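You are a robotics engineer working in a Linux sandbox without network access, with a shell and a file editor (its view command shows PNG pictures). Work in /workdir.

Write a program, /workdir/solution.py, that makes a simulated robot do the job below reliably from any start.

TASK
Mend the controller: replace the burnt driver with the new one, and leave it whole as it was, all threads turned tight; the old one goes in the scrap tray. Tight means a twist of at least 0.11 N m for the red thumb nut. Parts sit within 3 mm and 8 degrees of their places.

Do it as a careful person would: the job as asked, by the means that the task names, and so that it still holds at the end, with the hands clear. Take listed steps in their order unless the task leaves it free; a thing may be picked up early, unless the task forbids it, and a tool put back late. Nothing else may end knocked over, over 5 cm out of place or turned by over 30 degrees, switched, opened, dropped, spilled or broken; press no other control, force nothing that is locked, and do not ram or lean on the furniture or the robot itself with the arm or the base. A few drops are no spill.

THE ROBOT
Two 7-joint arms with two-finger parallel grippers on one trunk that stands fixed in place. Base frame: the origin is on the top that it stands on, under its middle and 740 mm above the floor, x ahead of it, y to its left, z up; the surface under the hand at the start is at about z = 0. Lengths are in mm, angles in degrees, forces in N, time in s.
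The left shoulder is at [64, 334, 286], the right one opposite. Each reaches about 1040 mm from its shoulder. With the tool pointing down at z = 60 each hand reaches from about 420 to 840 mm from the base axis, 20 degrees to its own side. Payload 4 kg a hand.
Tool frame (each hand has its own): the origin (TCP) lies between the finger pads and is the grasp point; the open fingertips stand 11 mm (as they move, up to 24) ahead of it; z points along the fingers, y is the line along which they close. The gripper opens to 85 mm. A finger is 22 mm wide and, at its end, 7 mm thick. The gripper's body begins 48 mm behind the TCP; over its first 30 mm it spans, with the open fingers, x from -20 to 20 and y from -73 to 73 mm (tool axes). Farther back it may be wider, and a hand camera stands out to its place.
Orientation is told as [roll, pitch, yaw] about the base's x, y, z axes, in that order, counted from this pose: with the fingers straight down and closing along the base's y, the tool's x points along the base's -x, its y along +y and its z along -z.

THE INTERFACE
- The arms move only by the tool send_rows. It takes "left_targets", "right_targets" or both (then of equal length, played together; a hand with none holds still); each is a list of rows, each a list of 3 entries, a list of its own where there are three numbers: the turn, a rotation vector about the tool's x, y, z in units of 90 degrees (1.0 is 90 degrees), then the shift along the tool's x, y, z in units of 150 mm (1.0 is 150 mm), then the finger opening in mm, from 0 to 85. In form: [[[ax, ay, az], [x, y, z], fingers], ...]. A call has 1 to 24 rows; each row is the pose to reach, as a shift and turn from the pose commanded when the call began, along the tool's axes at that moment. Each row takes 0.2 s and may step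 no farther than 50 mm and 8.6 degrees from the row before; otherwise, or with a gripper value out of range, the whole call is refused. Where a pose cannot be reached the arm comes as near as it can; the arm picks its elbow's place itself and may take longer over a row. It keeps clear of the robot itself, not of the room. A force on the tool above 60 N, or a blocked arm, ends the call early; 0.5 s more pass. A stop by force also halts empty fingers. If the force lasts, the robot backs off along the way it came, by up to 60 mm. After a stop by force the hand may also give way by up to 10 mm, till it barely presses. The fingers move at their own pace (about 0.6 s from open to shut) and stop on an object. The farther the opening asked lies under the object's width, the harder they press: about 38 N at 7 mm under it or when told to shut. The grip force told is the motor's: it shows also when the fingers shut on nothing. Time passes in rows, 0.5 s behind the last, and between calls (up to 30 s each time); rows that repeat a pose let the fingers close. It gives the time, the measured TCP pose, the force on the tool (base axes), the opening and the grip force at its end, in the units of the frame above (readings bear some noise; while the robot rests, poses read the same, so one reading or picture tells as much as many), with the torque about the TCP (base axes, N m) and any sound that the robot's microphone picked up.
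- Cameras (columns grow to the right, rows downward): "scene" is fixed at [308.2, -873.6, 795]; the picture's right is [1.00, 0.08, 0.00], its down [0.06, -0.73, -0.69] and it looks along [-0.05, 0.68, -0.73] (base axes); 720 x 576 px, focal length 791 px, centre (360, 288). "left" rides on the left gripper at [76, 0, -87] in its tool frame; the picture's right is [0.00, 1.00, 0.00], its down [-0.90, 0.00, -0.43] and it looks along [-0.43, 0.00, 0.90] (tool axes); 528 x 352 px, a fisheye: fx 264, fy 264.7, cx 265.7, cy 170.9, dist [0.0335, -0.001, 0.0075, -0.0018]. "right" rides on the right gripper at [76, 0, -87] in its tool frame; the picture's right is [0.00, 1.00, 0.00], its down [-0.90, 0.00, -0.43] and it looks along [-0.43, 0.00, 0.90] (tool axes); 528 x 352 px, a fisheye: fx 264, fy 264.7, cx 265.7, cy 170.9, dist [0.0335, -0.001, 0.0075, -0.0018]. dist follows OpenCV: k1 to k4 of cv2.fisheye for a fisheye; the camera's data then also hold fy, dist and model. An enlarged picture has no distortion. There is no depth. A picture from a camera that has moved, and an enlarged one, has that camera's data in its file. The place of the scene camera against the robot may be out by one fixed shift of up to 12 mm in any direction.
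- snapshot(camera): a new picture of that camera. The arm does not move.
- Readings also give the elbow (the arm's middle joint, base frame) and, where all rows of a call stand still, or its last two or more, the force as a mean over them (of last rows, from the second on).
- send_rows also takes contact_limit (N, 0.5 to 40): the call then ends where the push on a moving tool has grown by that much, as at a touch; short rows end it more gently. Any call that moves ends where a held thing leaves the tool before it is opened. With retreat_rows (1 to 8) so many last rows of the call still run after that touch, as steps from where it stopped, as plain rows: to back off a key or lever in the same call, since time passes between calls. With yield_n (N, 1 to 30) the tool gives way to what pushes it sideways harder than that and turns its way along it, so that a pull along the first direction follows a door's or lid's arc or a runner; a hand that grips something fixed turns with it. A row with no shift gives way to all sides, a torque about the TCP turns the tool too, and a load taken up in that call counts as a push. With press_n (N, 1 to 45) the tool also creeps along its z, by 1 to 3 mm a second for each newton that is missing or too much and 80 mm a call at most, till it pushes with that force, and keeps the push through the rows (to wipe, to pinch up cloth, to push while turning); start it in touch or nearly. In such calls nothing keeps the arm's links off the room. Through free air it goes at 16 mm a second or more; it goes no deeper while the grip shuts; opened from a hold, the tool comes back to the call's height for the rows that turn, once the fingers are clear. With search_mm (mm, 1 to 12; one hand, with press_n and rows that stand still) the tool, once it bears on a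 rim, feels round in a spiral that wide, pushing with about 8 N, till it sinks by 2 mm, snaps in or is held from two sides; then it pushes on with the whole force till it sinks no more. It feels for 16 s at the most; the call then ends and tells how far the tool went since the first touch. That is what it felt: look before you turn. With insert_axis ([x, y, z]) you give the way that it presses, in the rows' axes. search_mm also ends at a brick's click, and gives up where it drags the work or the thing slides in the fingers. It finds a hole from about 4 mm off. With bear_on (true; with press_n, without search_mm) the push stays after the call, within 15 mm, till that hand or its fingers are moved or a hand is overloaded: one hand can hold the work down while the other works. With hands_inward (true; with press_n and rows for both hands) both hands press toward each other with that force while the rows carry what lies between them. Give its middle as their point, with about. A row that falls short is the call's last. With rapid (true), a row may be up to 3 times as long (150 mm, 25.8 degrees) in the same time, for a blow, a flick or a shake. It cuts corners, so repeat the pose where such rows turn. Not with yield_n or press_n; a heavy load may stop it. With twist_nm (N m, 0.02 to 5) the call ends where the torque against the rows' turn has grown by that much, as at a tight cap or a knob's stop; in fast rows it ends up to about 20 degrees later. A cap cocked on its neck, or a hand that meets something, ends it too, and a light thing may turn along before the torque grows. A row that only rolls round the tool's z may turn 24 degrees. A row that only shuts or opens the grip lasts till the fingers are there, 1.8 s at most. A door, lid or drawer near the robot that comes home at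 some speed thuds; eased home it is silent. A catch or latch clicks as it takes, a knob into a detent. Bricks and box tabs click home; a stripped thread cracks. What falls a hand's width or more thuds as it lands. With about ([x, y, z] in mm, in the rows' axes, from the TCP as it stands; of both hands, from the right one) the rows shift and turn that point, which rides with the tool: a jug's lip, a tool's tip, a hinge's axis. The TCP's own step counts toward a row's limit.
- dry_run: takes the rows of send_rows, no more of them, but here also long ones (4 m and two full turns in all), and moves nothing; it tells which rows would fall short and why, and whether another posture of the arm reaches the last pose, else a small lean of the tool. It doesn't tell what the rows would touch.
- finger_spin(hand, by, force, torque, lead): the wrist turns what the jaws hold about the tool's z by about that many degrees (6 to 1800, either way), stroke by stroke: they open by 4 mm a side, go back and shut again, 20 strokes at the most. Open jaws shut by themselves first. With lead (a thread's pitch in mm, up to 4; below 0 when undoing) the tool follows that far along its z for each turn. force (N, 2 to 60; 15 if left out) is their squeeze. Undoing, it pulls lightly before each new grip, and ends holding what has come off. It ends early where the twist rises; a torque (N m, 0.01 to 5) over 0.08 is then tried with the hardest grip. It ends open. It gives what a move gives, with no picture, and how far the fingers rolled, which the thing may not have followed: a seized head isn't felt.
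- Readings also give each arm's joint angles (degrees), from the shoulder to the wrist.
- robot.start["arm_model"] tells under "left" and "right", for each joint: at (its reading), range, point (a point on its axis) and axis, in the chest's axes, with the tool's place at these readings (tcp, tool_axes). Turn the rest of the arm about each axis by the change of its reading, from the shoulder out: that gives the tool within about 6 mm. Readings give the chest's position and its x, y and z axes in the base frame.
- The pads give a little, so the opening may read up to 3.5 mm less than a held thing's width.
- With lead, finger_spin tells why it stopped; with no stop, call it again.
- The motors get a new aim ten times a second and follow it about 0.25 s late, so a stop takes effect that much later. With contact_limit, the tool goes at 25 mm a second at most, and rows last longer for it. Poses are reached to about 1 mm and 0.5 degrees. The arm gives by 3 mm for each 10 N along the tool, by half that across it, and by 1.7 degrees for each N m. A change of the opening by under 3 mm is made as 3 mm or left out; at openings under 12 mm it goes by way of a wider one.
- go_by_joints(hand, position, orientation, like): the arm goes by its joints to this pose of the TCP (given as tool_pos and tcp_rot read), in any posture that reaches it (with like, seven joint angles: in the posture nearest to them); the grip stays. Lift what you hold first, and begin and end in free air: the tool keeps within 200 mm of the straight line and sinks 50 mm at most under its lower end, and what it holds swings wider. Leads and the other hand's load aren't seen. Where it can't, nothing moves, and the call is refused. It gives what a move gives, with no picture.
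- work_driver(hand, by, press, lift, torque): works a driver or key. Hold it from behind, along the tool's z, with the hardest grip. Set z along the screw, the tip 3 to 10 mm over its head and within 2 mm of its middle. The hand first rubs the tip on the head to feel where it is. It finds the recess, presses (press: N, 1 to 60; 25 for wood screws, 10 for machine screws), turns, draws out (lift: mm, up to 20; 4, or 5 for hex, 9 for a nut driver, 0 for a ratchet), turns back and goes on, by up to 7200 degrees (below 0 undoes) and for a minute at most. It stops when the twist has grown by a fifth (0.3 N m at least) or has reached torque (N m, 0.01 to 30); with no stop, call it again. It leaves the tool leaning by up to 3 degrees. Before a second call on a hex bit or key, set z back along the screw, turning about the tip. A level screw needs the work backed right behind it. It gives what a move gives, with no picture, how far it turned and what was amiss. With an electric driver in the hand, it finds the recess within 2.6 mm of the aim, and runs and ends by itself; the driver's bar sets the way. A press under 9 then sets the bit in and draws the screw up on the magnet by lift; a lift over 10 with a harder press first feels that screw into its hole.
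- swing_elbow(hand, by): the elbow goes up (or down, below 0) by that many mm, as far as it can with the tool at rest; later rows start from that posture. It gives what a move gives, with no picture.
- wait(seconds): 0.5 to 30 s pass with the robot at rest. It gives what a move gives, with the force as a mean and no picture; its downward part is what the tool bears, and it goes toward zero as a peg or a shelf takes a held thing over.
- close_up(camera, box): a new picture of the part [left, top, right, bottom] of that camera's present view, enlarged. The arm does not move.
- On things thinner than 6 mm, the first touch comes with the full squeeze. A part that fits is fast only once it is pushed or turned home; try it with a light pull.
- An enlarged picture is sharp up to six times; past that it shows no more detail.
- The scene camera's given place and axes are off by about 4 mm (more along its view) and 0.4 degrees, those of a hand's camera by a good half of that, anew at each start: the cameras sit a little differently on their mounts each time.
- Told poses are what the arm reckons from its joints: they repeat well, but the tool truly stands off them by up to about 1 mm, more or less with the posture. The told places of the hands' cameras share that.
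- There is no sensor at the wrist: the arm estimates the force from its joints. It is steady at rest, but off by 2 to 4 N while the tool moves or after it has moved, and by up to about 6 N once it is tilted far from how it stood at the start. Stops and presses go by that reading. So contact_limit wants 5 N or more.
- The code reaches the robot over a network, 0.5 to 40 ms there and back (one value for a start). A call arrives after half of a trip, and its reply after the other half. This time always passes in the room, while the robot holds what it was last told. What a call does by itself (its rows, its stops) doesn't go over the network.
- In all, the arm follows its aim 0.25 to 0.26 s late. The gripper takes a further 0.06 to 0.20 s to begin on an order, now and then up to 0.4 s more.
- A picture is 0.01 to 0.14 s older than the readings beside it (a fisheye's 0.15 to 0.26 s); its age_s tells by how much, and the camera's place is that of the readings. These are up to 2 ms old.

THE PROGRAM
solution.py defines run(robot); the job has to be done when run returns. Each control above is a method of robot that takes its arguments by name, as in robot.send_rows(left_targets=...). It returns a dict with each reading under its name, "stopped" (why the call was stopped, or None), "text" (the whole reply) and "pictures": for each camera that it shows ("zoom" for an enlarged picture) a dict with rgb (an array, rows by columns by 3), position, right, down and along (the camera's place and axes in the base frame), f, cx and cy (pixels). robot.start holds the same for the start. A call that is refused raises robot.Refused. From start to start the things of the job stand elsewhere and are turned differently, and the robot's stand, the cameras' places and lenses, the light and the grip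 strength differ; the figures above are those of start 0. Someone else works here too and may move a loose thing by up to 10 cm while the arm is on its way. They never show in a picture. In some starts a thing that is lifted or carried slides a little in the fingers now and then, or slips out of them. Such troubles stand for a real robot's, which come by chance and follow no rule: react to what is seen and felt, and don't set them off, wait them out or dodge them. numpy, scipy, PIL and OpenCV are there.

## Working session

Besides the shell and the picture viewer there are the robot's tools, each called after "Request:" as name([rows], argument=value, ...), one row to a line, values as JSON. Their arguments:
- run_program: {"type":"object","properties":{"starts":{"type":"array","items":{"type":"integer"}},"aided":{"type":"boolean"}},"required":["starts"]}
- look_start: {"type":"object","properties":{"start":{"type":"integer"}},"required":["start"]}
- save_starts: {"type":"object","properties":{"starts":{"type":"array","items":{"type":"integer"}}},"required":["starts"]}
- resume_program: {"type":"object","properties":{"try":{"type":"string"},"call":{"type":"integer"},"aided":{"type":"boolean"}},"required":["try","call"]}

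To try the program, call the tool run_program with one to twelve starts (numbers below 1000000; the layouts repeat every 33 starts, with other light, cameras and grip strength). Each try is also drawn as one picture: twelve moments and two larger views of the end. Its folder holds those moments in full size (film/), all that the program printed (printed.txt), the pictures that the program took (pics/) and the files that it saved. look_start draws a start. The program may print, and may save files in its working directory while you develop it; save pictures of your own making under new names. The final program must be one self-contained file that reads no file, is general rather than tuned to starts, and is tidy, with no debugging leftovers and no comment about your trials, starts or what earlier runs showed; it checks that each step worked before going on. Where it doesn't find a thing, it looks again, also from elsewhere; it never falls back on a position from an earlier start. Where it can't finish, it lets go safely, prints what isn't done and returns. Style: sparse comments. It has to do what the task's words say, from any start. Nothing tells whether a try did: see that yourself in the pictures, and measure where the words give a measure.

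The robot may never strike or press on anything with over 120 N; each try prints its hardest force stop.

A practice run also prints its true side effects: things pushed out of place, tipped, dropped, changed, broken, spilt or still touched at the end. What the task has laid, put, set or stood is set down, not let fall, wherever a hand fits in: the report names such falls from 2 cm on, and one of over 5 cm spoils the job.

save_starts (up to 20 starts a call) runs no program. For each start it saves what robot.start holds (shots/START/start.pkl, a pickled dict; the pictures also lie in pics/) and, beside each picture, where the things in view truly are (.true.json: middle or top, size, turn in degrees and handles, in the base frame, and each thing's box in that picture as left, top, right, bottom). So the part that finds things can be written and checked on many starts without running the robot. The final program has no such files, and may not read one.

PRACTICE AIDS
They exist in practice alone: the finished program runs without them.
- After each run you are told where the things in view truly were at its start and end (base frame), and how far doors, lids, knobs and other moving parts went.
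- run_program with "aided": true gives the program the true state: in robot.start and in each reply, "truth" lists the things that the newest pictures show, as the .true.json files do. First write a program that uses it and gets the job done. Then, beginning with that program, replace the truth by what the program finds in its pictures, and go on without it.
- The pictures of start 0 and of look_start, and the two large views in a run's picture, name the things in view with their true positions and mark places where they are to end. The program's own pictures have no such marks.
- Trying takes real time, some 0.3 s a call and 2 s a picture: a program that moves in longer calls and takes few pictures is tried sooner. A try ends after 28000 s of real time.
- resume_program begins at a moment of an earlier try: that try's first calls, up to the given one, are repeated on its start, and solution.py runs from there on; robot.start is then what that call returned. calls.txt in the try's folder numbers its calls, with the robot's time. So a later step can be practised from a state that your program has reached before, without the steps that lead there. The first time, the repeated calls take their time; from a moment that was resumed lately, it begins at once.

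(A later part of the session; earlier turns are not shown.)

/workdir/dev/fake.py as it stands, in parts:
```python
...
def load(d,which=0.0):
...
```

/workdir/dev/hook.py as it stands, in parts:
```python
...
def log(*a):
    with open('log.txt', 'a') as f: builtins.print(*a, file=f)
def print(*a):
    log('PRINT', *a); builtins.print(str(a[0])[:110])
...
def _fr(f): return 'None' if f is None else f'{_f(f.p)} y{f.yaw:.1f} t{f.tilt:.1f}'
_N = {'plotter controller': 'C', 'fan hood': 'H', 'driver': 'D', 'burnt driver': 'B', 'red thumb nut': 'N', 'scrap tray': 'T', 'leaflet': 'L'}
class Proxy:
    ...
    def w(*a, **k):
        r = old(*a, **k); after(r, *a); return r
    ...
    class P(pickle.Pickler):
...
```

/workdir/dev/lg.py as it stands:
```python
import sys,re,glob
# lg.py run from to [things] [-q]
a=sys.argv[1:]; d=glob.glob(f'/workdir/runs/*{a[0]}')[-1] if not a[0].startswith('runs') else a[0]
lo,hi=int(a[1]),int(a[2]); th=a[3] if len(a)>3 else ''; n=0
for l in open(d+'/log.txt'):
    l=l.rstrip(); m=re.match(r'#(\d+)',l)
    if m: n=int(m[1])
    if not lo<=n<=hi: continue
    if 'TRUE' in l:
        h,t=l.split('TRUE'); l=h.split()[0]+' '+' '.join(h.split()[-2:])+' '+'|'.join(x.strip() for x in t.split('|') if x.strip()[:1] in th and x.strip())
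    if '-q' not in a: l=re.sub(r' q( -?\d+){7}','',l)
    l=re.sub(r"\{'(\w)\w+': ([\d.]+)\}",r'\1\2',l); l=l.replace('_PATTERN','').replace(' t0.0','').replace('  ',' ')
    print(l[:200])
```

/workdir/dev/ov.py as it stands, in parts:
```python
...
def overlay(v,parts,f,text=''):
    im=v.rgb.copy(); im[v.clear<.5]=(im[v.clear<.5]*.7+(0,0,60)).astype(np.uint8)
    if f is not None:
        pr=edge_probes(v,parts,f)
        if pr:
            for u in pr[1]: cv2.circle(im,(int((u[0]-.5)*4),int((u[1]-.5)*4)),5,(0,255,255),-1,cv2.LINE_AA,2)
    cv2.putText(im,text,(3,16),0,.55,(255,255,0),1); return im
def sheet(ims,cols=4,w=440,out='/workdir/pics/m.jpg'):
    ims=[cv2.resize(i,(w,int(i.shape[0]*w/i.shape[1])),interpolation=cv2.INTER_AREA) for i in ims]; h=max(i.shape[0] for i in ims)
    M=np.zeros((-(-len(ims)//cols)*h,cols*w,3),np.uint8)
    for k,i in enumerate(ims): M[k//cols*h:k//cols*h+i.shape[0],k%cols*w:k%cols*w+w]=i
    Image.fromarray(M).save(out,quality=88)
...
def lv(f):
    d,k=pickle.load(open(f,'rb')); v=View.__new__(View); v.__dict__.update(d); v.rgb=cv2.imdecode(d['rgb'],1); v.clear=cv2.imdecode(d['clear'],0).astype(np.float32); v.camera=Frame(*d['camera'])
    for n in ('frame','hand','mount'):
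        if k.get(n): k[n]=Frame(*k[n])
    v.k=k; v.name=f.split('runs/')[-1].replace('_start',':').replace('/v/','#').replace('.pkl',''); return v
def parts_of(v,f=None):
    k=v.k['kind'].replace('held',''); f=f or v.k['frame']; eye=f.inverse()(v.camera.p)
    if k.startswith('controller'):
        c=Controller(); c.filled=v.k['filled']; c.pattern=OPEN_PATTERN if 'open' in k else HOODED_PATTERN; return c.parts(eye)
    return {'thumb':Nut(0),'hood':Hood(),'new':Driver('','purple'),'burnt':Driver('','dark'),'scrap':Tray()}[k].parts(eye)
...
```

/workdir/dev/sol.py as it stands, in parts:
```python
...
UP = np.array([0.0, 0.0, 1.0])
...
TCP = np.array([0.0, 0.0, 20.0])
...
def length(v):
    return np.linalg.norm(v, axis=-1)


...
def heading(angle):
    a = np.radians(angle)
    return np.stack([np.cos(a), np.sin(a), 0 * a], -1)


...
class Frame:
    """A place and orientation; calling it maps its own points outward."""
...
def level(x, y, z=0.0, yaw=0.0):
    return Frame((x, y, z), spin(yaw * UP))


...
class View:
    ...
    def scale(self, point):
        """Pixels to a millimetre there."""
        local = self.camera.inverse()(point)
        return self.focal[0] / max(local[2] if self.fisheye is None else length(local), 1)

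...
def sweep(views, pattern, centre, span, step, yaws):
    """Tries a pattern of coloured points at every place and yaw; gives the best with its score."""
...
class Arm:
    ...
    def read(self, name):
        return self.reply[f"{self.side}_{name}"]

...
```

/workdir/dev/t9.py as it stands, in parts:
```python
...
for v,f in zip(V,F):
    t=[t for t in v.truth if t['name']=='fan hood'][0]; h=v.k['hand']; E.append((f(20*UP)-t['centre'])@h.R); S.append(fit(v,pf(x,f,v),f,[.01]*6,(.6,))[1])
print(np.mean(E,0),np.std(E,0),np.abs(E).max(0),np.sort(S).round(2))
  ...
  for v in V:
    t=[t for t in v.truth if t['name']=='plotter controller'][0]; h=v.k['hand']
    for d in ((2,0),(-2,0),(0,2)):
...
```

```bash
cd /workdir && grep -n '=====' runs/024_start22/log.txt | tail -3; ls runs/024_start22/state*| tr '\n' ' '; python3 dev/lg.py 024_start22 178 225 CN | cut -c1-190
```

```text
185:===== fit the new driver
230:===== put the hood back
261:===== tighten the second thumb nut
runs/024_start22/state_0.pkl runs/024_start22/state_108.pkl runs/024_start22/state_112.pkl runs/024_start22/state_126.pkl runs/024_start22/state_13.pkl runs/024_start22/state_153.pkl runs/024_start22/state_173.pkl runs/024_start22/state_54.pkl runs/024_start22/state_94.pkl #178 t352.8 fetch/go_down_to l4 c9 p 4.8 -181.8 25.9 r -0.1 -0.1 40.0 F -0.8 0.7 2.5 Tz 0.27 o35.7 g0.1
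#179 t353.9 grasp/fingers l1 p 4.8 -181.8 25.9 r -0.1 -0.1 40.0 F -0.7 0.8 2.5 Tz 0.26 o20.7 g26.1
#180 close_up left C 151 -182 33 y-61 t0|N 240 -108 7 y85 t0|N 7 -180 8 y55 t2
  HELD thumb nut True 4.0 -0.0 6.5 -180.0 0.0 share 0.97 err 1.5 -0.1 -1.5 tt2
#181 t358.9 travel/follow l20 p 78.7 -209.3 390.2 r 0.1 0.1 102.6 F -1.4 0.1 0.1 Tz 0.04 o20.7 g25.7
#182 t363.4 travel/follow l20 p 177.3 -229.6 112.3 r 0.2 0.0 179.2 F -1.6 0.1 0.1 Tz 0.06 o20.7 g25.9
#183 close_up left C 151 -182 33 y-61 t0|N 240 -108 7 y85 t0|N 175 -230 95 y-166 t1
  match HOODED 150.8 -177.8 0.0 y-60.6 0.51
  MEASURE controller True 150.4 -180.5 0.0 y-61.6 share 0.81
#184 close_up left C 151 -182 33 y-61 t0|N 240 -108 7 y85 t0|N 175 -230 95 y-166 t1
  HELD thumb nut True 4.0 -0.1 6.3 -180.0 0.2 share 0.97 err 1.6 -0.3 -2.4 tt1
#185 t364.5 start_nut/lower l1 p 181.5 -229.8 96.1 r 0.1 0.0 179.2 F -1.5 1.3 0.8 Tz 0.08 o20.7 g26.8
#186 t366.5 start_nut/lower l9 c5 p 181.2 -230.6 89.8 r 0.1 0.0 179.2 F -2.0 2.9 2.1 Tz 0.14 o20.7 g25.7 STOP stopped in row 7 (left hand): the force on the tool changed by as much as was as
  lower short 2.8
#187 t368.0 screw_on/start_nut l4 p5 p 180.4 -231.2 89.1 r 0.1 0.2 151.2 F -2.6 0.7 4.1 Tz 0.05 o20.7 g25.7
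#188 t368.9 centred/fingers l1 p 181.5 -229.9 86.8 r 0.1 0.2 151.1 F -0.5 -1.3 1.0 Tz 0.1 o29.7 g0.0
#189 close_up left C 151 -182 33 y-61 t0|N 240 -108 7 y85 t0|N 165 -228 66 y-119 t90
  spot thumb nut 164.6 -226.9 60.7 y179.3
  MEASURE thumb nut True 165.6 -227.7 60.7 y179.3 share 0.69
#190 t369.9 centred/rise l2 p 181.1 -229.3 122.9 r 0.1 0.2 151.2 F -0.7 0.9 -1.0 Tz 0.01 o29.7 g0.0
PRINT tighten the second thumb nut: a thumb nut is no longer between the fingers
  stroke left 0.0 0.0 6.5 -23.6 0.0 45
#191 t371.6 travel/follow l4 p 165.5 -227.9 123.0 r -0.3 -0.1 155.7 F -1.3 2.0 2.9 Tz 0.14 o36.3 g0.0
#192 close_up left C 151 -182 33 y-61 t0|N 240 -108 7 y85 t0|N 165 -228 66 y-119 t90
  spot thumb nut 165.4 -227.8 60.7 y179.3
  MEASURE thumb nut False 165.6 -227.7 60.7 y179.3 share 0.57
#193 t372.6 find_again/travel l2 p 165.3 -227.8 170.6 r -0.2 -0.1 155.7 F 0.2 -1.2 0.2 Tz -0.1 o36.3 g0.1
#194 snapshot left C 151 -182 33 y-61 t0|N 240 -108 7 y85 t0|N 165 -228 66 y-119 t90
#195 snapshot scene C 151 -182 33 y-61 t0|N 240 -108 7 y85 t0|N 165 -228 66 y-119 t90
  match HOODED 148.9 -180.5 0.0 y116.4 0.80
  stroke left 0.0 0.0 6.5 -21.9 0.0 45
#196 t374.1 move/travel l2 p 162.4 -228.4 123.7 r 0.0 0.0 155.6 F 0.2 1.1 1.6 Tz 0.16 o36.3 g0.1
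#197 close_up left C 151 -182 33 y-61 t0|N 240 -108 7 y85 t0|N 165 -228 66 y-119 t90
  spot thumb nut 165.3 -227.8 60.7 y177.3
  MEASURE thumb nut False 162.4 -228.2 60.7 y177.3 share 0.59
#198 t375.1 find_again/travel l2 p 161.9 -228.5 170.0 r 0.1 0.0 155.6 F -0.4 1.2 -1.1 Tz -0.02 o36.3 g0.0
#199 snapshot left C 151 -182 33 y-61 t0|N 240 -108 7 y85 t0|N 165 -228 66 y-119 t90
#200 snapshot scene C 151 -182 33 y-61 t0|N 240 -108 7 y85 t0|N 165 -228 66 y-119 t90
  match HOODED 148.9 -180.5 0.0 y-63.6 0.80
  stroke left 0.0 0.0 6.5 -21.9 0.0 45
#201 t376.5 move/travel l2 p 162.1 -228.0 123.0 r 0.1 0.0 155.6 F -0.5 1.0 1.6 Tz -0.03 o36.3 g0.1
#202 close_up left C 151 -182 33 y-61 t0|N 240 -108 7 y85 t0|N 165 -228 66 y-119 t90
  spot thumb nut 164.9 -227.7 60.7 y177.3
  MEASURE thumb nut False 162.4 -228.2 60.7 y177.3 share 0.57
#203 t377.5 find_again/travel l2 p 162.5 -228.1 170.5 r 0.1 0.1 155.7 F -0.5 0.2 1.0 Tz -0.15 o36.3 g0.0
#204 snapshot left C 151 -182 33 y-61 t0|N 240 -108 7 y85 t0|N 165 -228 66 y-119 t90
#205 snapshot scene C 151 -182 33 y-61 t0|N 240 -108 7 y85 t0|N 165 -228 66 y-119 t90
  match HOODED 147.4 -180.5 0.0 y-60.6 0.80
  stroke left 0.0 0.0 6.5 335.2 0.0 45
#206 t379.0 move/travel l2 p 163.7 -227.4 123.5 r 0.1 0.0 155.6 F 0.7 1.5 2.0 Tz 0.06 o36.3 g0.1
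#207 close_up left C 151 -182 33 y-61 t0|N 240 -108 7 y85 t0|N 165 -228 66 y-119 t90
  spot thumb nut 165.1 -228.0 60.7 y-179.7
  MEASURE thumb nut False 163.4 -227.4 60.7 y-179.7 share 0.56
#208 t379.9 find_again/travel l2 p 163.0 -227.8 169.8 r 0.1 0.1 155.6 F -0.7 1.1 0.2 Tz 0.04 o36.3 g0.1
#209 snapshot left C 151 -182 33 y-61 t0|N 240 -108 7 y85 t0|N 165 -228 66 y-119 t90
#210 snapshot scene C 151 -182 33 y-61 t0|N 240 -108 7 y85 t0|N 165 -228 66 y-119 t90
  match HOODED 148.9 -180.5 0.0 y116.4 0.78
  stroke left 0.0 0.0 6.5 -21.9 0.0 45
#211 t381.5 move/travel l2 p 163.1 -227.6 123.0 r -0.2 -0.1 155.1 F -1.1 -0.1 1.6 Tz -0.02 o36.3 g0.0
#212 close_up left C 151 -182 33 y-61 t0|N 240 -108 7 y85 t0|N 165 -228 66 y-119 t90
  spot thumb nut 165.3 -227.5 60.7 y177.3
  MEASURE thumb nut False 162.4 -228.2 60.7 y177.3 share 0.59
#213 t382.5 find_again/travel l2 p 162.7 -228.0 169.8 r -0.1 0.0 155.1 F 0.0 1.7 0.2 Tz -0.17 o36.3 g0.0
#214 snapshot left C 151 -182 33 y-61 t0|N 240 -108 7 y85 t0|N 165 -228 66 y-119 t90
#215 snapshot scene C 151 -182 33 y-61 t0|N 240 -108 7 y85 t0|N 165 -228 66 y-119 t90
  match HOODED 147.4 -180.5 0.0 y-62.6 0.80
  stroke left 0.0 0.0 6.5 -22.9 0.0 45
#216 t384.0 move/travel l2 p 161.6 -227.6 123.2 r -0.2 -0.1 155.1 F -1.0 2.2 0.0 Tz 0.05 o36.3 g0.1
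#217 close_up left C 151 -182 33 y-61 t0|N 240 -108 7 y85 t0|N 165 -228 66 y-119 t90
  spot thumb nut 164.5 -228.3 60.7 y178.3
  MEASURE thumb nut True 163.1 -227.6 60.7 y178.3 share 0.61
#218 t384.8 screw_on/go_down_to l1 p 163.3 -228.0 103.5 r 0.1 0.1 155.6 F -1.3 2.6 0.9 Tz 0.03 o36.3 g0.0
#219 t386.1 screw_on/go_down_to l4 c9 p 163.0 -228.0 87.9 r 0.1 0.1 155.6 F -0.6 0.9 2.5 Tz 0.22 o36.3 g0.1
#220 t387.1 centred/fingers l1 p 163.1 -228.1 87.9 r 0.1 0.1 155.6 F -0.6 0.9 2.5 Tz 0.23 o29.7 g0.1
#221 close_up left C 151 -182 33 y-61 t0|N 240 -108 7 y85 t0|N 165 -228 66 y-119 t90
  spot thumb nut 164.8 -227.3 60.7 y178.3
  MEASURE thumb nut True 166.3 -228.1 60.7 y178.3 share 0.66
#222 t387.9 screw_on/centred l1 p 166.5 -228.0 86.8 r 0.1 0.1 155.6 F -1.3 0.2 1.3 Tz -0.11 o29.7 g0.1
#223 t390.1 screw_on/stroke l5 p 166.6 -229.9 88.3 r -0.1 0.0 -159.4 F 0.4 -1.1 2.2 Tz 0.0 o13.5 g12.4
#224 t391.6 screw_on/stroke l4 t0.25 p 170.4 -226.5 86.4 r -0.2 -0.2 110.3 F 1.4 4.0 0.5 Tz 0.04 o13.2 g10.0
#225 t393.2 centred/fingers l1 p 170.5 -226.6 86.3 r -0.2 -0.1 110.1 F -1.5 1.8 1.1 Tz -0.09 o28.8 g0.0
```

```bash
cd /workdir && python3 dev/lg.py 024_start22 174 177 N | cut -c1-190; grep CAL runs/024_start22/log.txt; python3 - <<'EOF'
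import glob,re
for f in sorted(glob.glob('/workdir/runs/02[134]_*/log.txt')):
    L=open(f).read().split('\n'); out=[]
    for i,l in enumerate(L):
        if 'screw_on/start_nut' in l:
            held=[x for x in L[:i] if 'HELD' in x][-1]; sh=float(L[i-1].split()[-1]); z=lambda s:float(re.search(r' p \S+ \S+ (\S+)',s)[1])
            m=re.search(r'True (\S+) \S+ (\S+).*err (\S+ \S+ \S+)',held)
            out.append(f"x{m[1]} z{m[2]} e[{m[3]}] {sh:.1f}>{sh+z(l)-z(L[i-2]):.1f}")
    if out: print(f.split('/')[-2][2:].replace('_start','_'),' | '.join(out))
EOF
python3 dev/ov.py 3 420 024:22:0176* 024:22:0180* 024:22:0189*
```

```text
#174 t347.2 travel/follow l16 p 64.6 -183.3 389.7 r -0.4 0.3 72.5 F 0.6 0.2 0.2 Tz 0.08 o35.7 g0.0
#175 t350.7 travel/follow l15 p 6.1 -179.3 62.1 r 0.0 -0.1 40.1 F -1.8 0.9 0.5 Tz 0.2 o35.7 g0.1
#176 close_up left N 240 -108 7 y85 t0|N 6 -180 7 y57 t0
  spot thumb nut 5.4 -181.5 0.0 y-140.0
  MEASURE thumb nut True 5.1 -181.7 0.0 y-140.0 share 1.00
#177 t351.5 fetch/go_down_to l1 p 4.7 -181.9 41.6 r -0.1 0.0 40.0 F -1.3 1.5 1.6 Tz 0.15 o35.7 g0.1
   CAL left True -79.6 1.9 110.7 0.78
1_2 x-0.0 z7.0 e[0.2 0.7 -0.8] -0.3>-0.4 | x0.0 z6.9 e[0.8 0.5 -0.7] 3.8>0.3
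1_4 x-0.9 z6.8 e[-0.2 0.5 -0.7] 3.3>-0.1 | x-0.3 z6.6 e[0.0 -0.6 -0.6] 3.3>-0.2
1_7 x-0.2 z6.9 e[2.0 0.6 -1.3] 3.7>3.2 | x-0.7 z7.4 e[1.4 0.3 -0.2] 3.4>2.6 | x-2.5 z6.9 e[1.6 0.6 -0.8] 3.6>1.0
3_10 x-0.0 z7.0 e[0.3 0.1 -0.2] -0.1>-0.2 | x-0.4 z7.0 e[0.1 -0.2 -0.4] -0.2>-0.3
3_11 x0.8 z6.9 e[0.1 -0.2 -0.9] 2.7>-0.6 | x0.0 z7.0 e[0.6 0.0 -1.0] 3.6>0.1
3_12 x0.1 z6.8 e[0.1 -0.5 -0.7] 3.8>3.1 | x-0.1 z6.9 e[0.1 0.8 -1.2] 3.1>-0.2 | x-0.8 z6.8 e[0.4 -0.5 -0.8] 4.7>4.6 | x-2.0 z7.1 e[1.0 0.0 -0.3] -0.5>-0.6
3_13 x-2.9 z6.9 e[0.1 -0.3 -0.6] 4.1>-0.0 | x0.8 z6.6 e[0.2 -0.1 -0.5] 4.1>3.1 | x-1.9 z6.8 e[0.8 -0.8 -0.0] 3.3>-0.6
3_14 x0.0 z7.0 e[0.3 0.9 0.2] 4.3>3.9 | x-0.4 z7.4 e[0.7 0.8 -0.1] 3.7>-0.1 | x-0.1 z6.7 e[1.0 0.4 -1.8] 3.1>0.8
3_18 x-1.3 z6.7 e[0.2 0.4 -0.2] 3.0>0.2 | x-0.1 z6.4 e[1.7 0.3 -0.8] 4.1>4.2 | x-2.3 z6.3 e[0.7 0.7 -0.5] 4.4>4.4 | x-2.3 z6.3 e[0.4 0.5 0.2] 4.1>4.2 | x-2.2 z6.3 e[0.6 1.4 -0.1] 4.2>4.4 | x-2.2 z6.3 e[0.6 1.3 -1.4] 3.7>2.9
3_19 x-0.1 z6.9 e[0.8 0.1 -0.8] 2.9>-0.8 | x-1.3 z6.6 e[1.2 -0.6 -0.9] 4.4>4.3 | x-2.0 z6.7 e[1.5 0.3 -0.7] 3.6>-0.6
3_21 x0.9 z6.9 e[1.0 0.0 -0.9] 3.1>-0.3 | x-0.1 z7.3 e[0.7 0.4 -0.3] -0.7>-0.8
3_9 x0.9 z6.6 e[-0.1 0.1 -0.5] 3.8>-0.4 | x-1.4 z6.6 e[0.6 -0.4 -0.8] 0.1>-0.0
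4_22 x4.0 z6.3 e[1.6 -0.3 -2.4] 2.8>2.1
4_23 x0.1 z6.9 e[-0.0 -0.7 -1.6] 2.9>-1.0 | x-0.7 z6.5 e[1.8 -1.5 -1.7] -2.2>-2.4
4_24 x-0.2 z7.0 e[0.6 -0.4 -0.8] 0.0>-0.2 | x0.5 z6.7 e[0.0 -0.7 -0.0] 3.1>0.9
4_25 x-0.2 z6.5 e[0.7 -0.2 -0.5] 3.4>-0.5 | x0.5 z6.9 e[0.3 -0.4 0.1] 3.9>0.5
4_26 x-0.4 z7.6 e[0.1 -0.4 -0.7] 3.5>0.0 | x-0.8 z6.8 e[1.5 -0.4 -0.9] 3.1>-0.7
4_28 x-0.6 z6.9 e[0.3 0.1 -0.1] -0.1>-0.2 | x-0.0 z6.7 e[0.4 -0.4 0.0] 3.3>0.0
4_29 x0.0 z7.0 e[1.3 -0.2 -1.2] 3.1>-0.9 | x0.4 z7.3 e[0.6 -0.6 -1.1] 3.0>-1.4
4_3 x-1.6 z6.7 e[0.6 -0.3 -0.6] 3.0>-0.8 | x-1.1 z6.8 e[-0.6 0.2 -0.5] 0.1>0.0
4_30 x-0.1 z6.7 e[0.6 -0.7 0.2] 3.8>0.2 | x0.5 z6.7 e[0.2 0.0 -0.8] -0.5>-0.6
4_31 x-0.7 z6.7 e[-0.5 0.2 0.2] 4.9>4.9 | x-1.0 z7.0 e[0.1 0.2 0.2] 4.9>4.6 | x-1.3 z7.3 e[0.5 -0.3 -0.0] 3.1>2.7 | x0.7 z6.8 e[-0.6 1.0 -0.9] 3.2>1.2
```

View /workdir/pics/m.jpg

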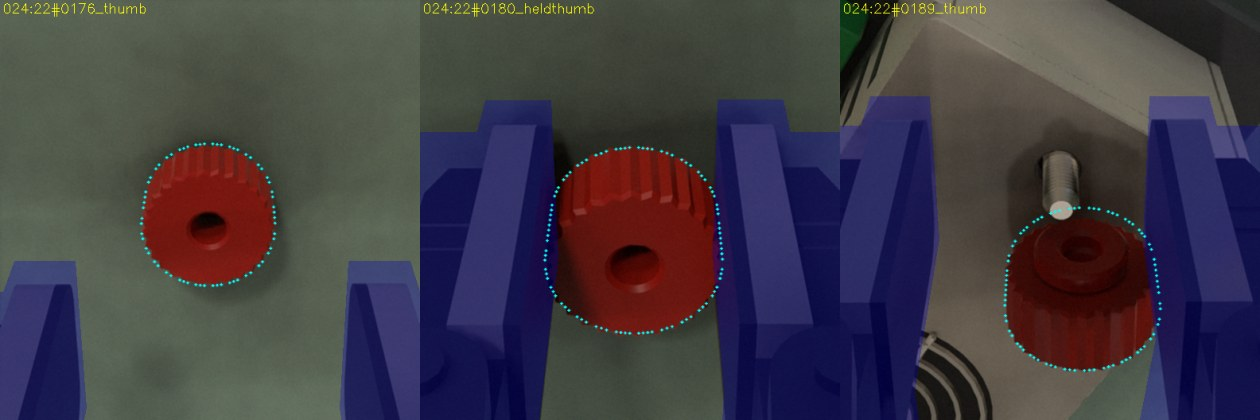

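```bash
cd /workdir && cat dev/ov.py && cat > dev/t12.py <<'EOF'
from ov import *
import glob,re
for f in sorted(glob.glob('/workdir/runs/02[34]_*/log.txt')):
    d=f[:-8]; L=open(f).read().split('\n'); out=[]
    for i,l in enumerate(L):
        if 'screw_on/start_nut' in l:
            n=int(l.split()[0][1:]); sh=float(L[i-1].split()[-1]); P=lambda s:np.array(re.search(r' p (\S+) (\S+) (\S+)',s).groups(),float)
            v,k=pickle.load(open(f'{d}/v/{n-3:04d}_heldthumb.pkl','rb')); T=v['truth']; H=Frame(*k['hand']); N=Frame(*k['frame']); C=Frame(*k['ctl'])
            tc=[t for t in T if t['name']=='plotter controller'][0]; TC=level(*tc['centre'][:2],0,tc['yaw'])
            near=lambda F:min([F((x,0,66)) for x in(-56,56)],key=lambda p:length(p-N.p))
            tn=min([np.array(t['centre']) for t in T if 'nut' in t['name']],key=lambda p:length(p-N.p))
            es=(near(C)-near(TC))@H.R; en=(N((0,0,6.5))-tn)@H.R
            mv=(P(L[i-2])-(H(TCP)+near(C)-N.p))@H.R
            out.append('s%.1f %.1f n%.1f %.1f m%.1f %.1f tot%.1f %.1f: %.1f>%.1f'%(*es[:2],*en[:2],*mv[:2],*(es-en)[:2],sh,sh+P(l)[2]-P(L[i-2])[2]))
    if out: print(d.split('/')[-1][2:].replace('_start','_'),' | '.join(out))
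EOF
cd dev && python3 t12.py
```

```text
import sys,pickle; sys.path.insert(0,'/workdir/dev')
from sol import *
from PIL import Image
np.set_printoptions(precision=2,suppress=True,linewidth=200)
def overlay(v,parts,f,text=''):
    im=v.rgb.copy(); im[v.clear<.5]=(im[v.clear<.5]*.7+(0,0,60)).astype(np.uint8)
    if f is not None:
        pr=edge_probes(v,parts,f)
        if pr:
            for u in pr[1]: cv2.circle(im,(int((u[0]-.5)*4),int((u[1]-.5)*4)),5,(0,255,255),-1,cv2.LINE_AA,2)
    cv2.putText(im,text,(3,16),0,.55,(255,255,0),1); return im
def sheet(ims,cols=4,w=440,out='/workdir/pics/m.jpg'):
    ims=[cv2.resize(i,(w,int(i.shape[0]*w/i.shape[1])),interpolation=cv2.INTER_AREA) for i in ims]; h=max(i.shape[0] for i in ims)
    M=np.zeros((-(-len(ims)//cols)*h,cols*w,3),np.uint8)
    for k,i in enumerate(ims): M[k//cols*h:k//cols*h+i.shape[0],k%cols*w:k%cols*w+w]=i
    Image.fromarray(M).save(out,quality=88)
def bundle(data,pf,x0,sig,fr,reaches=(2,1.2,.8,.6,.5,.4,.4),names=None):
    """data: list of (view,frame[,extra]); pf(x,frame,view,*extra)->parts with fixed topology"""
    x=np.array(x0,float); sig=np.array(sig,float); F=[d[1] for d in data]; fr=np.array(fr,float); mv=np.zeros((len(F),6)); n=len(x)
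    for reach in reaches:
        rows=[];rhs=[]
        for i,d in enumerate(data):
            v=d[0]; f=F[i]; parts=pf(x,f,v,*d[2:]); sc=v.scale(f.p); local,pix,nor,idx=edge_probes(v,parts,f)
            dparts=[pf(x+.01*e,f,v,*d[2:]) for e in np.eye(n)]
            for k in set(idx):
                o=idx==k; off,seen=edge_offsets(v,parts[k][1],pix[o],nor[o],max(reach*sc,2)); g=seen&np.isfinite(off)
                if not g.any(): continue
                L=local[o][g]; w=f(L); u=pix[o][g]; nn=nor[o][g]
                S=np.stack([((v.project(w+.01*e)-u)*nn).sum(1)*100 for e in np.eye(3)],1)
                P=parts[k][0]; ri=cv2.convexHull(v.project(f(P)).astype(np.float32),returnPoints=False)[:,0]; rj=np.roll(ri,-1)
                A=P[ri];B=P[rj]; t=np.clip(((L[:,None]-A)*(B-A)).sum(-1)/(((B-A)**2).sum(-1)+1e-9),0,1); e=length(A+t[...,None]*(B-A)-L[:,None]).argmin(1); t=t[np.arange(len(L)),e][:,None]
                J=np.zeros((len(L),n+6*len(F)))
                for m in range(n):
                    D=(dparts[m][k][0]-P)*100; J[:,m]=(((D[ri[e]]*(1-t)+D[rj[e]]*t)@f.R.T)*S).sum(1)*sig[m]
                J[:,n+6*i:n+6*i+6]=np.hstack([S,np.radians(np.cross(w-f.p,S))])*fr
                rows.append(J/sc); rhs.append(off[g]/sc)
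        J=np.vstack(rows); r=np.concatenate(rhs); st=np.zeros(J.shape[1]); prior=np.r_[(x-x0)/np.maximum(sig,1e-9),mv.ravel()]
        for wd in (1,.6,.4,.3):
            W=1/(1+((r-J@st)/(wd*reach))**2)**2/.25**2; st=np.linalg.solve((J.T*W)@J+np.eye(len(st)),(J.T*W)@r-prior)
        x+=st[:n]*sig; s=st[n:].reshape(-1,6); mv+=s
        F=[Frame(f.p+(c*fr)[:3],spin((c*fr)[3:])@f.R) for f,c in zip(F,s)]
    res=np.abs(r-J@st); sd=np.sqrt(np.diag(np.linalg.inv((J.T*W)@J+np.eye(len(st)))))[:n]*sig
    print(' '.join(f'{a}={b:.2f}({c:.2f})' for a,b,c in zip(names.split(),x,sd)),'| med res %.3f p80 %.3f'%(np.median(res),np.percentile(res,80)))
    return x,F
import glob
def lv(f):
    d,k=pickle.load(open(f,'rb')); v=View.__new__(View); v.__dict__.update(d); v.rgb=cv2.imdecode(d['rgb'],1); v.clear=cv2.imdecode(d['clear'],0).astype(np.float32); v.camera=Frame(*d['camera'])
    for n in ('frame','hand','mount'):
        if k.get(n): k[n]=Frame(*k[n])
    v.k=k; v.name=f.split('runs/')[-1].replace('_start',':').replace('/v/','#').replace('.pkl',''); return v
def parts_of(v,f=None):
    k=v.k['kind'].replace('held',''); f=f or v.k['frame']; eye=f.inverse()(v.camera.p)
    if k.startswith('controller'):
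        c=Controller(); c.filled=v.k['filled']; c.pattern=OPEN_PATTERN if 'open' in k else HOODED_PATTERN; return c.parts(eye)
    return {'thumb':Nut(0),'hood':Hood(),'new':Driver('','purple'),'burnt':Driver('','dark'),'scrap':Tray()}[k].parts(eye)
def show(f):
    v=lv(f)
    return overlay(v,parts_of(v),v.k['frame'],v.name) if v.k.get('frame') else overlay(v,None,None,v.name)
if __name__=='__main__':
    fs=[f for a in sys.argv[3:] for f in sorted(glob.glob('/workdir/runs/%s_start%s/v/*%s*.pkl'%tuple(a.split(':'))))]
    sheet([show(f) for f in fs],int(sys.argv[1]),int(sys.argv[2]))
def state(f):
    import io,zlib,sol
    class U(pickle.Unpickler):
        def persistent_load(p,n): return getattr(sol,n)
    return U(io.BytesIO(zlib.decompress(pickle.load(open(f,'rb'))))).load()
3_10 s0.4 1.9 n0.3 0.1 m-0.4 -0.8 tot0.1 1.7: -0.1>-0.2 | s0.8 -0.9 n0.1 -0.2 m-0.3 0.5 tot0.6 -0.6: -0.2>-0.3
3_11 s-0.4 -0.5 n0.1 -0.2 m0.4 0.6 tot-0.5 -0.3: 2.7>-0.6 | s0.3 -1.0 n0.6 0.0 m-0.6 0.4 tot-0.3 -1.0: 3.6>0.1
3_12 s-0.8 0.2 n0.1 -0.5 m-0.3 -0.1 tot-0.9 0.8: 3.8>3.1 | s-0.9 0.7 n0.1 0.8 m0.5 -0.4 tot-1.1 -0.1: 3.1>-0.2 | s-1.6 1.6 n0.4 -0.5 m-0.5 -0.3 tot-2.0 2.0: 4.7>4.6 | s0.9 0.7 n1.0 0.0 m-0.8 -0.9 tot-0.2 0.7: -0.5>-0.6
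3_13 s-0.9 -0.5 n0.1 -0.3 m-0.0 0.3 tot-1.0 -0.1: 4.1>-0.0 | s-1.2 0.9 n0.2 -0.1 m0.3 -0.2 tot-1.4 0.9: 4.1>3.1 | s-0.3 -0.1 n0.8 -0.8 m0.2 0.2 tot-1.2 0.7: 3.3>-0.6
3_14 s-0.8 0.1 n0.3 0.9 m-0.2 0.4 tot-1.1 -0.8: 4.3>3.9 | s0.0 1.1 n0.7 0.8 m-0.2 -0.5 tot-0.7 0.3: 3.7>-0.1 | s-0.6 -0.3 n1.0 0.4 m0.3 0.4 tot-1.7 -0.7: 3.1>0.8
3_18 s-1.7 1.9 n0.2 0.4 m1.1 0.0 tot-1.9 1.5: 3.0>0.2 | s-2.0 1.2 n1.7 0.3 m0.2 0.6 tot-3.7 1.0: 4.1>4.2 | s-2.3 0.9 n0.7 0.7 m-0.2 0.3 tot-2.9 0.2: 4.4>4.4 | s-2.6 1.2 n0.4 0.5 m-0.4 -1.6 tot-3.0 0.7: 4.1>4.2 | s-2.5 0.6 n0.6 1.4 m0.1 1.4 tot-3.1 -0.8: 4.2>4.4 | s-2.1 1.3 n0.6 1.3 m1.4 -0.2 tot-2.7 0.0: 3.7>2.9
3_19 s0.3 0.7 n0.8 0.1 m0.4 -0.1 tot-0.6 0.6: 2.9>-0.8 | s-1.6 -0.3 n1.2 -0.6 m0.2 -0.1 tot-2.8 0.3: 4.4>4.3 | s0.3 0.9 n1.5 0.3 m-0.4 -0.4 tot-1.2 0.6: 3.6>-0.6
3_21 s0.9 -0.2 n1.0 0.0 m0.1 -0.3 tot-0.0 -0.2: 3.1>-0.3 | s-0.7 0.4 n0.7 0.4 m0.8 -0.7 tot-1.4 0.0: -0.7>-0.8
3_9 s-0.5 0.6 n-0.1 0.1 m-0.5 0.4 tot-0.5 0.5: 3.8>-0.4 | s1.1 1.1 n0.6 -0.4 m-1.3 -0.4 tot0.5 1.5: 0.1>-0.0
4_22 s1.2 -1.2 n1.6 -0.3 m-0.2 0.7 tot-0.5 -0.9: 2.8>2.1
4_23 s-1.1 -0.4 n-0.0 -0.7 m0.5 -0.2 tot-1.1 0.3: 2.9>-1.0 | s1.4 -0.9 n1.8 -1.5 m0.3 -0.6 tot-0.4 0.6: -2.2>-2.4
4_24 s-0.6 -0.4 n0.6 -0.4 m0.4 0.2 tot-1.3 -0.0: 0.0>-0.2 | s-0.7 -0.5 n0.0 -0.7 m0.4 0.6 tot-0.8 0.2: 3.1>0.9
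4_25 s-1.2 -0.3 n0.7 -0.2 m0.5 0.3 tot-1.9 -0.1: 3.4>-0.5 | s-0.8 0.8 n0.3 -0.4 m0.0 -0.4 tot-1.1 1.2: 3.9>0.5
4_26 s-2.2 -0.2 n0.1 -0.4 m0.5 0.1 tot-2.3 0.2: 3.5>0.0 | s1.0 -1.5 n1.5 -0.4 m0.2 0.4 tot-0.5 -1.1: 3.1>-0.7
4_28 s0.3 -0.5 n0.3 0.1 m-0.4 0.3 tot-0.0 -0.6: -0.1>-0.2 | s-0.0 -0.8 n0.4 -0.4 m0.2 0.2 tot-0.4 -0.4: 3.3>0.0
4_29 s-0.0 -0.9 n1.3 -0.2 m0.1 -0.1 tot-1.3 -0.7: 3.1>-0.9 | s-0.8 -0.0 n0.6 -0.6 m0.4 -0.1 tot-1.4 0.6: 3.0>-1.4
4_3 s-0.8 0.5 n0.6 -0.3 m0.3 -0.1 tot-1.5 0.8: 3.0>-0.8 | s-0.8 0.8 n-0.6 0.2 m0.9 -0.4 tot-0.2 0.6: 0.1>0.0
4_30 s0.2 -0.4 n0.6 -0.7 m-0.5 -0.0 tot-0.4 0.3: 3.8>0.2 | s0.6 0.7 n0.2 0.0 m-0.5 -0.5 tot0.4 0.7: -0.5>-0.6
4_31 s2.5 -2.3 n-0.5 0.2 m0.2 -0.5 tot3.0 -2.5: 4.9>4.9 | s4.4 -3.6 n0.1 0.2 m-0.2 0.6 tot4.2 -3.8: 4.9>4.6 | s3.0 -2.6 n0.5 -0.3 m-1.6 1.3 tot2.5 -2.3: 3.1>2.7 | s-1.7 1.3 n-0.6 1.0 m0.4 -0.3 tot-1.0 0.3: 3.2>1.2
```

```bash
cd /workdir/dev && cat > t13.py <<'EOF'
from ov import *
import glob,re
def data():
  for f in sorted(glob.glob('/workdir/runs/02[134]_*/log.txt')):
    d=f[:-8]; L=open(f).read().split('\n'); last=-99
    for i,l in enumerate(L):
        if 'screw_on/start_nut' in l:
            n=int(l.split()[0][1:])
            if n-last>20:
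                v=lv(f'{d}/v/{n-3:04d}_heldthumb.pkl'); w=lv(f'{d}/v/{n-4:04d}_controller.pkl'); N=v.k['frame']
                tc=[t for t in v.truth if t['name']=='plotter controller'][0]; TC=level(*tc['centre'][:2],0,tc['yaw'])
                yield v,w,min([TC((x,0,56)) for x in(-56,56)],key=lambda p:length(p-N.p))
            last=n
if __name__=='__main__':
    D=list(data()); print(len(D),D[0][0].size,D[0][0].scale(D[0][2]),D[0][1].scale(D[0][2]))
    sheet([overlay(v,None,None,v.name[:12]) for v,w,s in D[::4][:10]]+[overlay(w,parts_of(w),w.k['frame']) for v,w,s in D[-1::-9][:5]],5,300)
EOF
python3 t13.py
```

```text
43 [528 528] 8.276937449104311 2.248452252682623
```

View /workdir/pics/m.jpg

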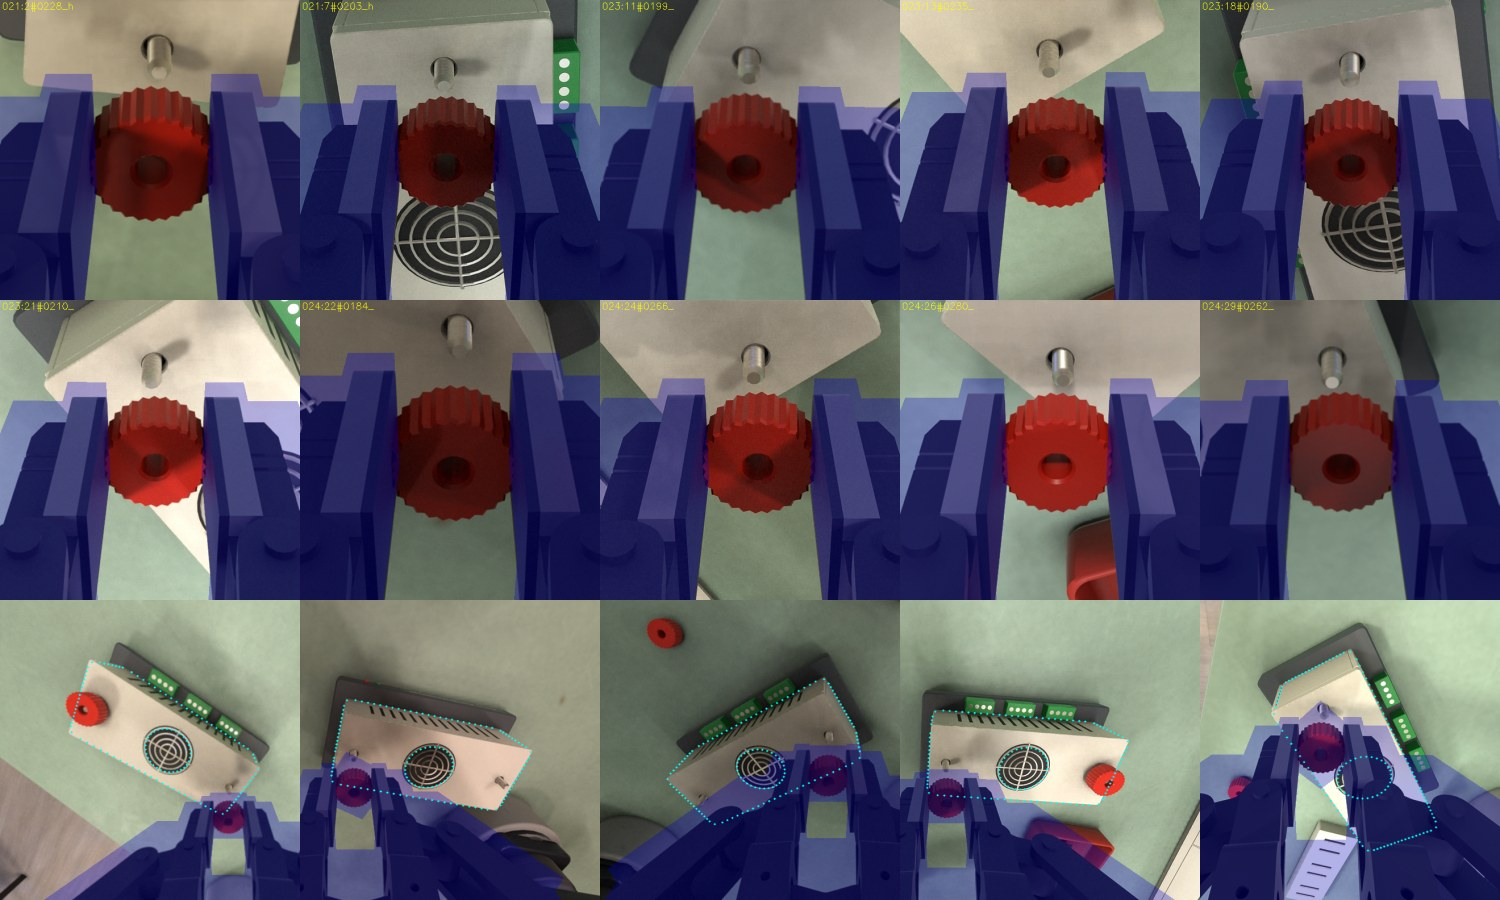

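```bash
cd /workdir/dev && cat > t14.py <<'EOF'
from t13 import *
D=list(data())
def pat(a,b,n=100):
    A=heading(np.linspace(180-n,180+n,21)); return [(a*A,'light',-1),(b*A,'light',1)]
for a,b,n in ((2.8,3.8,100),(2.7,3.6,110),(2.9,3.7,120),(2.6,3.8,90),(2.8,4.3,110)):
    E=[];S=[]
    for v,w,s in D:
        H=v.k['hand']; N=v.k['frame']; tn=min([np.array(t['centre']) for t in v.truth if 'nut' in t['name']],key=lambda p:length(p-N.p))
        f,sc=sweep([v],pat(a,b,n),s+(1,1,0),7,.2,[H.yaw]); E.append(np.r_[((f.p-s)@H.R)[:2],((f.p-s-N((0,0,6.5))+tn)@H.R)[:2]]); S.append(sc)
    E=np.array(E); print(a,b,n,E.mean(0),E.std(0),np.abs(E-E.mean(0)).max(0),np.sort(S)[[0,1,2,20,-1]])
EOF
python3 t14.py
```

```text
2.8 3.8 100 [-0.06 -0.03 -0.59  0.05] [0.71 0.65 0.67 0.52] [1.78 1.67 1.9  1.28] [0.43 0.44 0.48 0.71 0.87]
2.7 3.6 110 [-0.24 -0.13 -0.77 -0.05] [0.72 1.07 0.67 0.97] [1.77 5.45 1.82 5.28] [0.29 0.34 0.36 0.59 0.75]
2.9 3.7 120 [ 0.05 -0.05 -0.48  0.04] [0.69 0.65 0.65 0.51] [1.67 1.66 1.79 1.39] [0.39 0.4  0.42 0.6  0.75]
2.6 3.8 90 [-0.52 -0.09 -1.05 -0.01] [1.67 0.93 1.49 0.88] [9.87 4.03 8.83 4.35] [0.34 0.38 0.39 0.6  0.81]
2.8 4.3 110 [-0.05 -0.04 -0.58  0.04] [0.69 0.66 0.65 0.51] [1.77 1.67 1.72 1.28] [0.47 0.5  0.52 0.71 0.93]
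```

```bash
cd /workdir/dev && cat > t15.py <<'EOF'
from ov import *
import glob,re
for kind,nm in (('thumb','red thumb nut'),('new','driver'),('hood','fan hood')):
  E=[]
  for f in sorted(glob.glob(f'/workdir/runs/02[134]_*/v/*_held{kind}.pkl')):
    n=int(f.split('/')[-1][:4]); g=f.replace(f'{n:04d}_held',f'{n-4:04d}_')
    if not glob.glob(g): continue
    (v,k),(w,j)=pickle.load(open(f,'rb')),pickle.load(open(g,'rb')); H=Frame(*k['hand'])
    T=lambda v:min([t for t in v['truth'] if t['name']==nm],key=lambda t:length(t['centre']-H.p))
    a,b=np.array(T(w)['centre']),np.array(T(v)['centre']); h=T(v)['size'][2]/2*UP
    E.append(np.r_[(b-a)@H.R,(Frame(*j['frame'])(h)-a)@H.R,(Frame(*k['frame'])(h)-b)@H.R,T(v)['tilt']])
  E=np.array(E); print(kind,len(E),'moved | measured err | held err | tilt'); print(E.mean(0)); print(E.std(0)); print(np.abs(E).max(0))
EOF
python3 t15.py; grep -h CAL ../runs/02[134]_*/log.txt | awk '{print $3,$4,$5,$6,$7}' | sort -k5 | head -8; grep -c CAL ../runs/02[134]_*/log.txt | awk -F: '{s+=$2} END {print s}'; cat raw.py
```

```text
thumb 45 moved | measured err | held err | tilt
[ 0.04 -0.01  0.07 -0.34 -0.1  -0.5   0.28 -0.11 -0.57  0.93]
[0.32 0.73 0.25 1.11 0.86 0.   0.62 0.64 0.25 0.88]
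[1.   1.97 1.   3.9  2.19 0.5  1.51 1.81 1.5  3.  ]
new 32 moved | measured err | held err | tilt
[-0.09  0.12  0.04  0.19 -0.01 -0.    0.75 -0.14 -0.05  0.59]
[0.35 0.62 0.18 0.9  0.71 0.08 0.53 0.63 0.19 0.65]
[0.86 1.39 1.   2.57 1.8  0.34 2.21 2.11 1.   3.  ]
hood 55 moved | measured err | held err | tilt
[ 0.08  0.03  0.02  0.06  0.06  0.01 -0.15  0.05  0.21  0.  ]
[0.37 0.69 0.13 0.84 0.67 0.04 0.7  0.57 0.57 0.  ]
[0.99 1.38 1.   2.89 1.74 0.3  2.89 2.44 1.43 0.  ]
True -79.6 1.9 110.7 0.78
True -74.5 -1.1 103.8 0.79
True -74.3 0.4 107.5 0.82
True -74.8 1.6 106.9 0.82
True -75.1 -0.5 106.0 0.82
True -75.1 1.3 105.7 0.82
True -75.3 -1.1 109.5 0.82
True -76.1 -0.1 104.7 0.82
52
import numpy as np
class Raw:
    def __init__(s, robot, h='right'): s.robot=robot; s.h=h; s.r=robot.start
    def mv(s, rows, tag='', **k):
        h=s.h; r = s.r = s.robot.send_rows(**{h+'_targets':rows}, **k)
        extra = ' '.join(l for l in r['text'].split('\n') if not l.startswith(('left', 'right', 'chest', 'clock', 'truth'))).replace('the commanded pose is now the measured one','').replace('the force on the tool changed by as much as was asked','F').replace('(right hand)','')[:160]
        if tag: print(tag, r['clock'], r[h+'_tool_pos'], r[h+'_tcp_rot'][2], r[h+'_wrist_force'], r[h+'_wrist_torque'][2], r[h+'_opening'], r[h+'_finger_force'], extra)
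        return r
    def tr(s, name, zmin=20):
        r = s.robot.snapshot(camera=s.h)
        print('  T', [(t['centre'], t['yaw'], t['tilt'], t['foot_top_z'][0]) for t in r['truth'] if t['name']==name and t['centre'][2]>zmin][-1:], [(t['centre'][:2],t['yaw']) for t in r['truth'] if t['name']=='plotter controller'])
    def to(s, p, o, tag='', n=1, **k):
        r=s.r; a = np.radians(r[s.h+'_tcp_rot'][2]); X=-np.array([np.cos(a),np.sin(a),0]); Y=np.array([-np.sin(a),np.cos(a),0])
        d = np.array(p)-np.array(r[s.h+'_tool_pos'])
        return s.mv([R(d@X*t,d@Y*t,-d[2]*t,o) for t in np.arange(1,n+1)/n], tag, **k)
def R(x=0,y=0,z=0,o=16,a=0): return [[0,0,a/90],[x/150,y/150,z/150],o]
```

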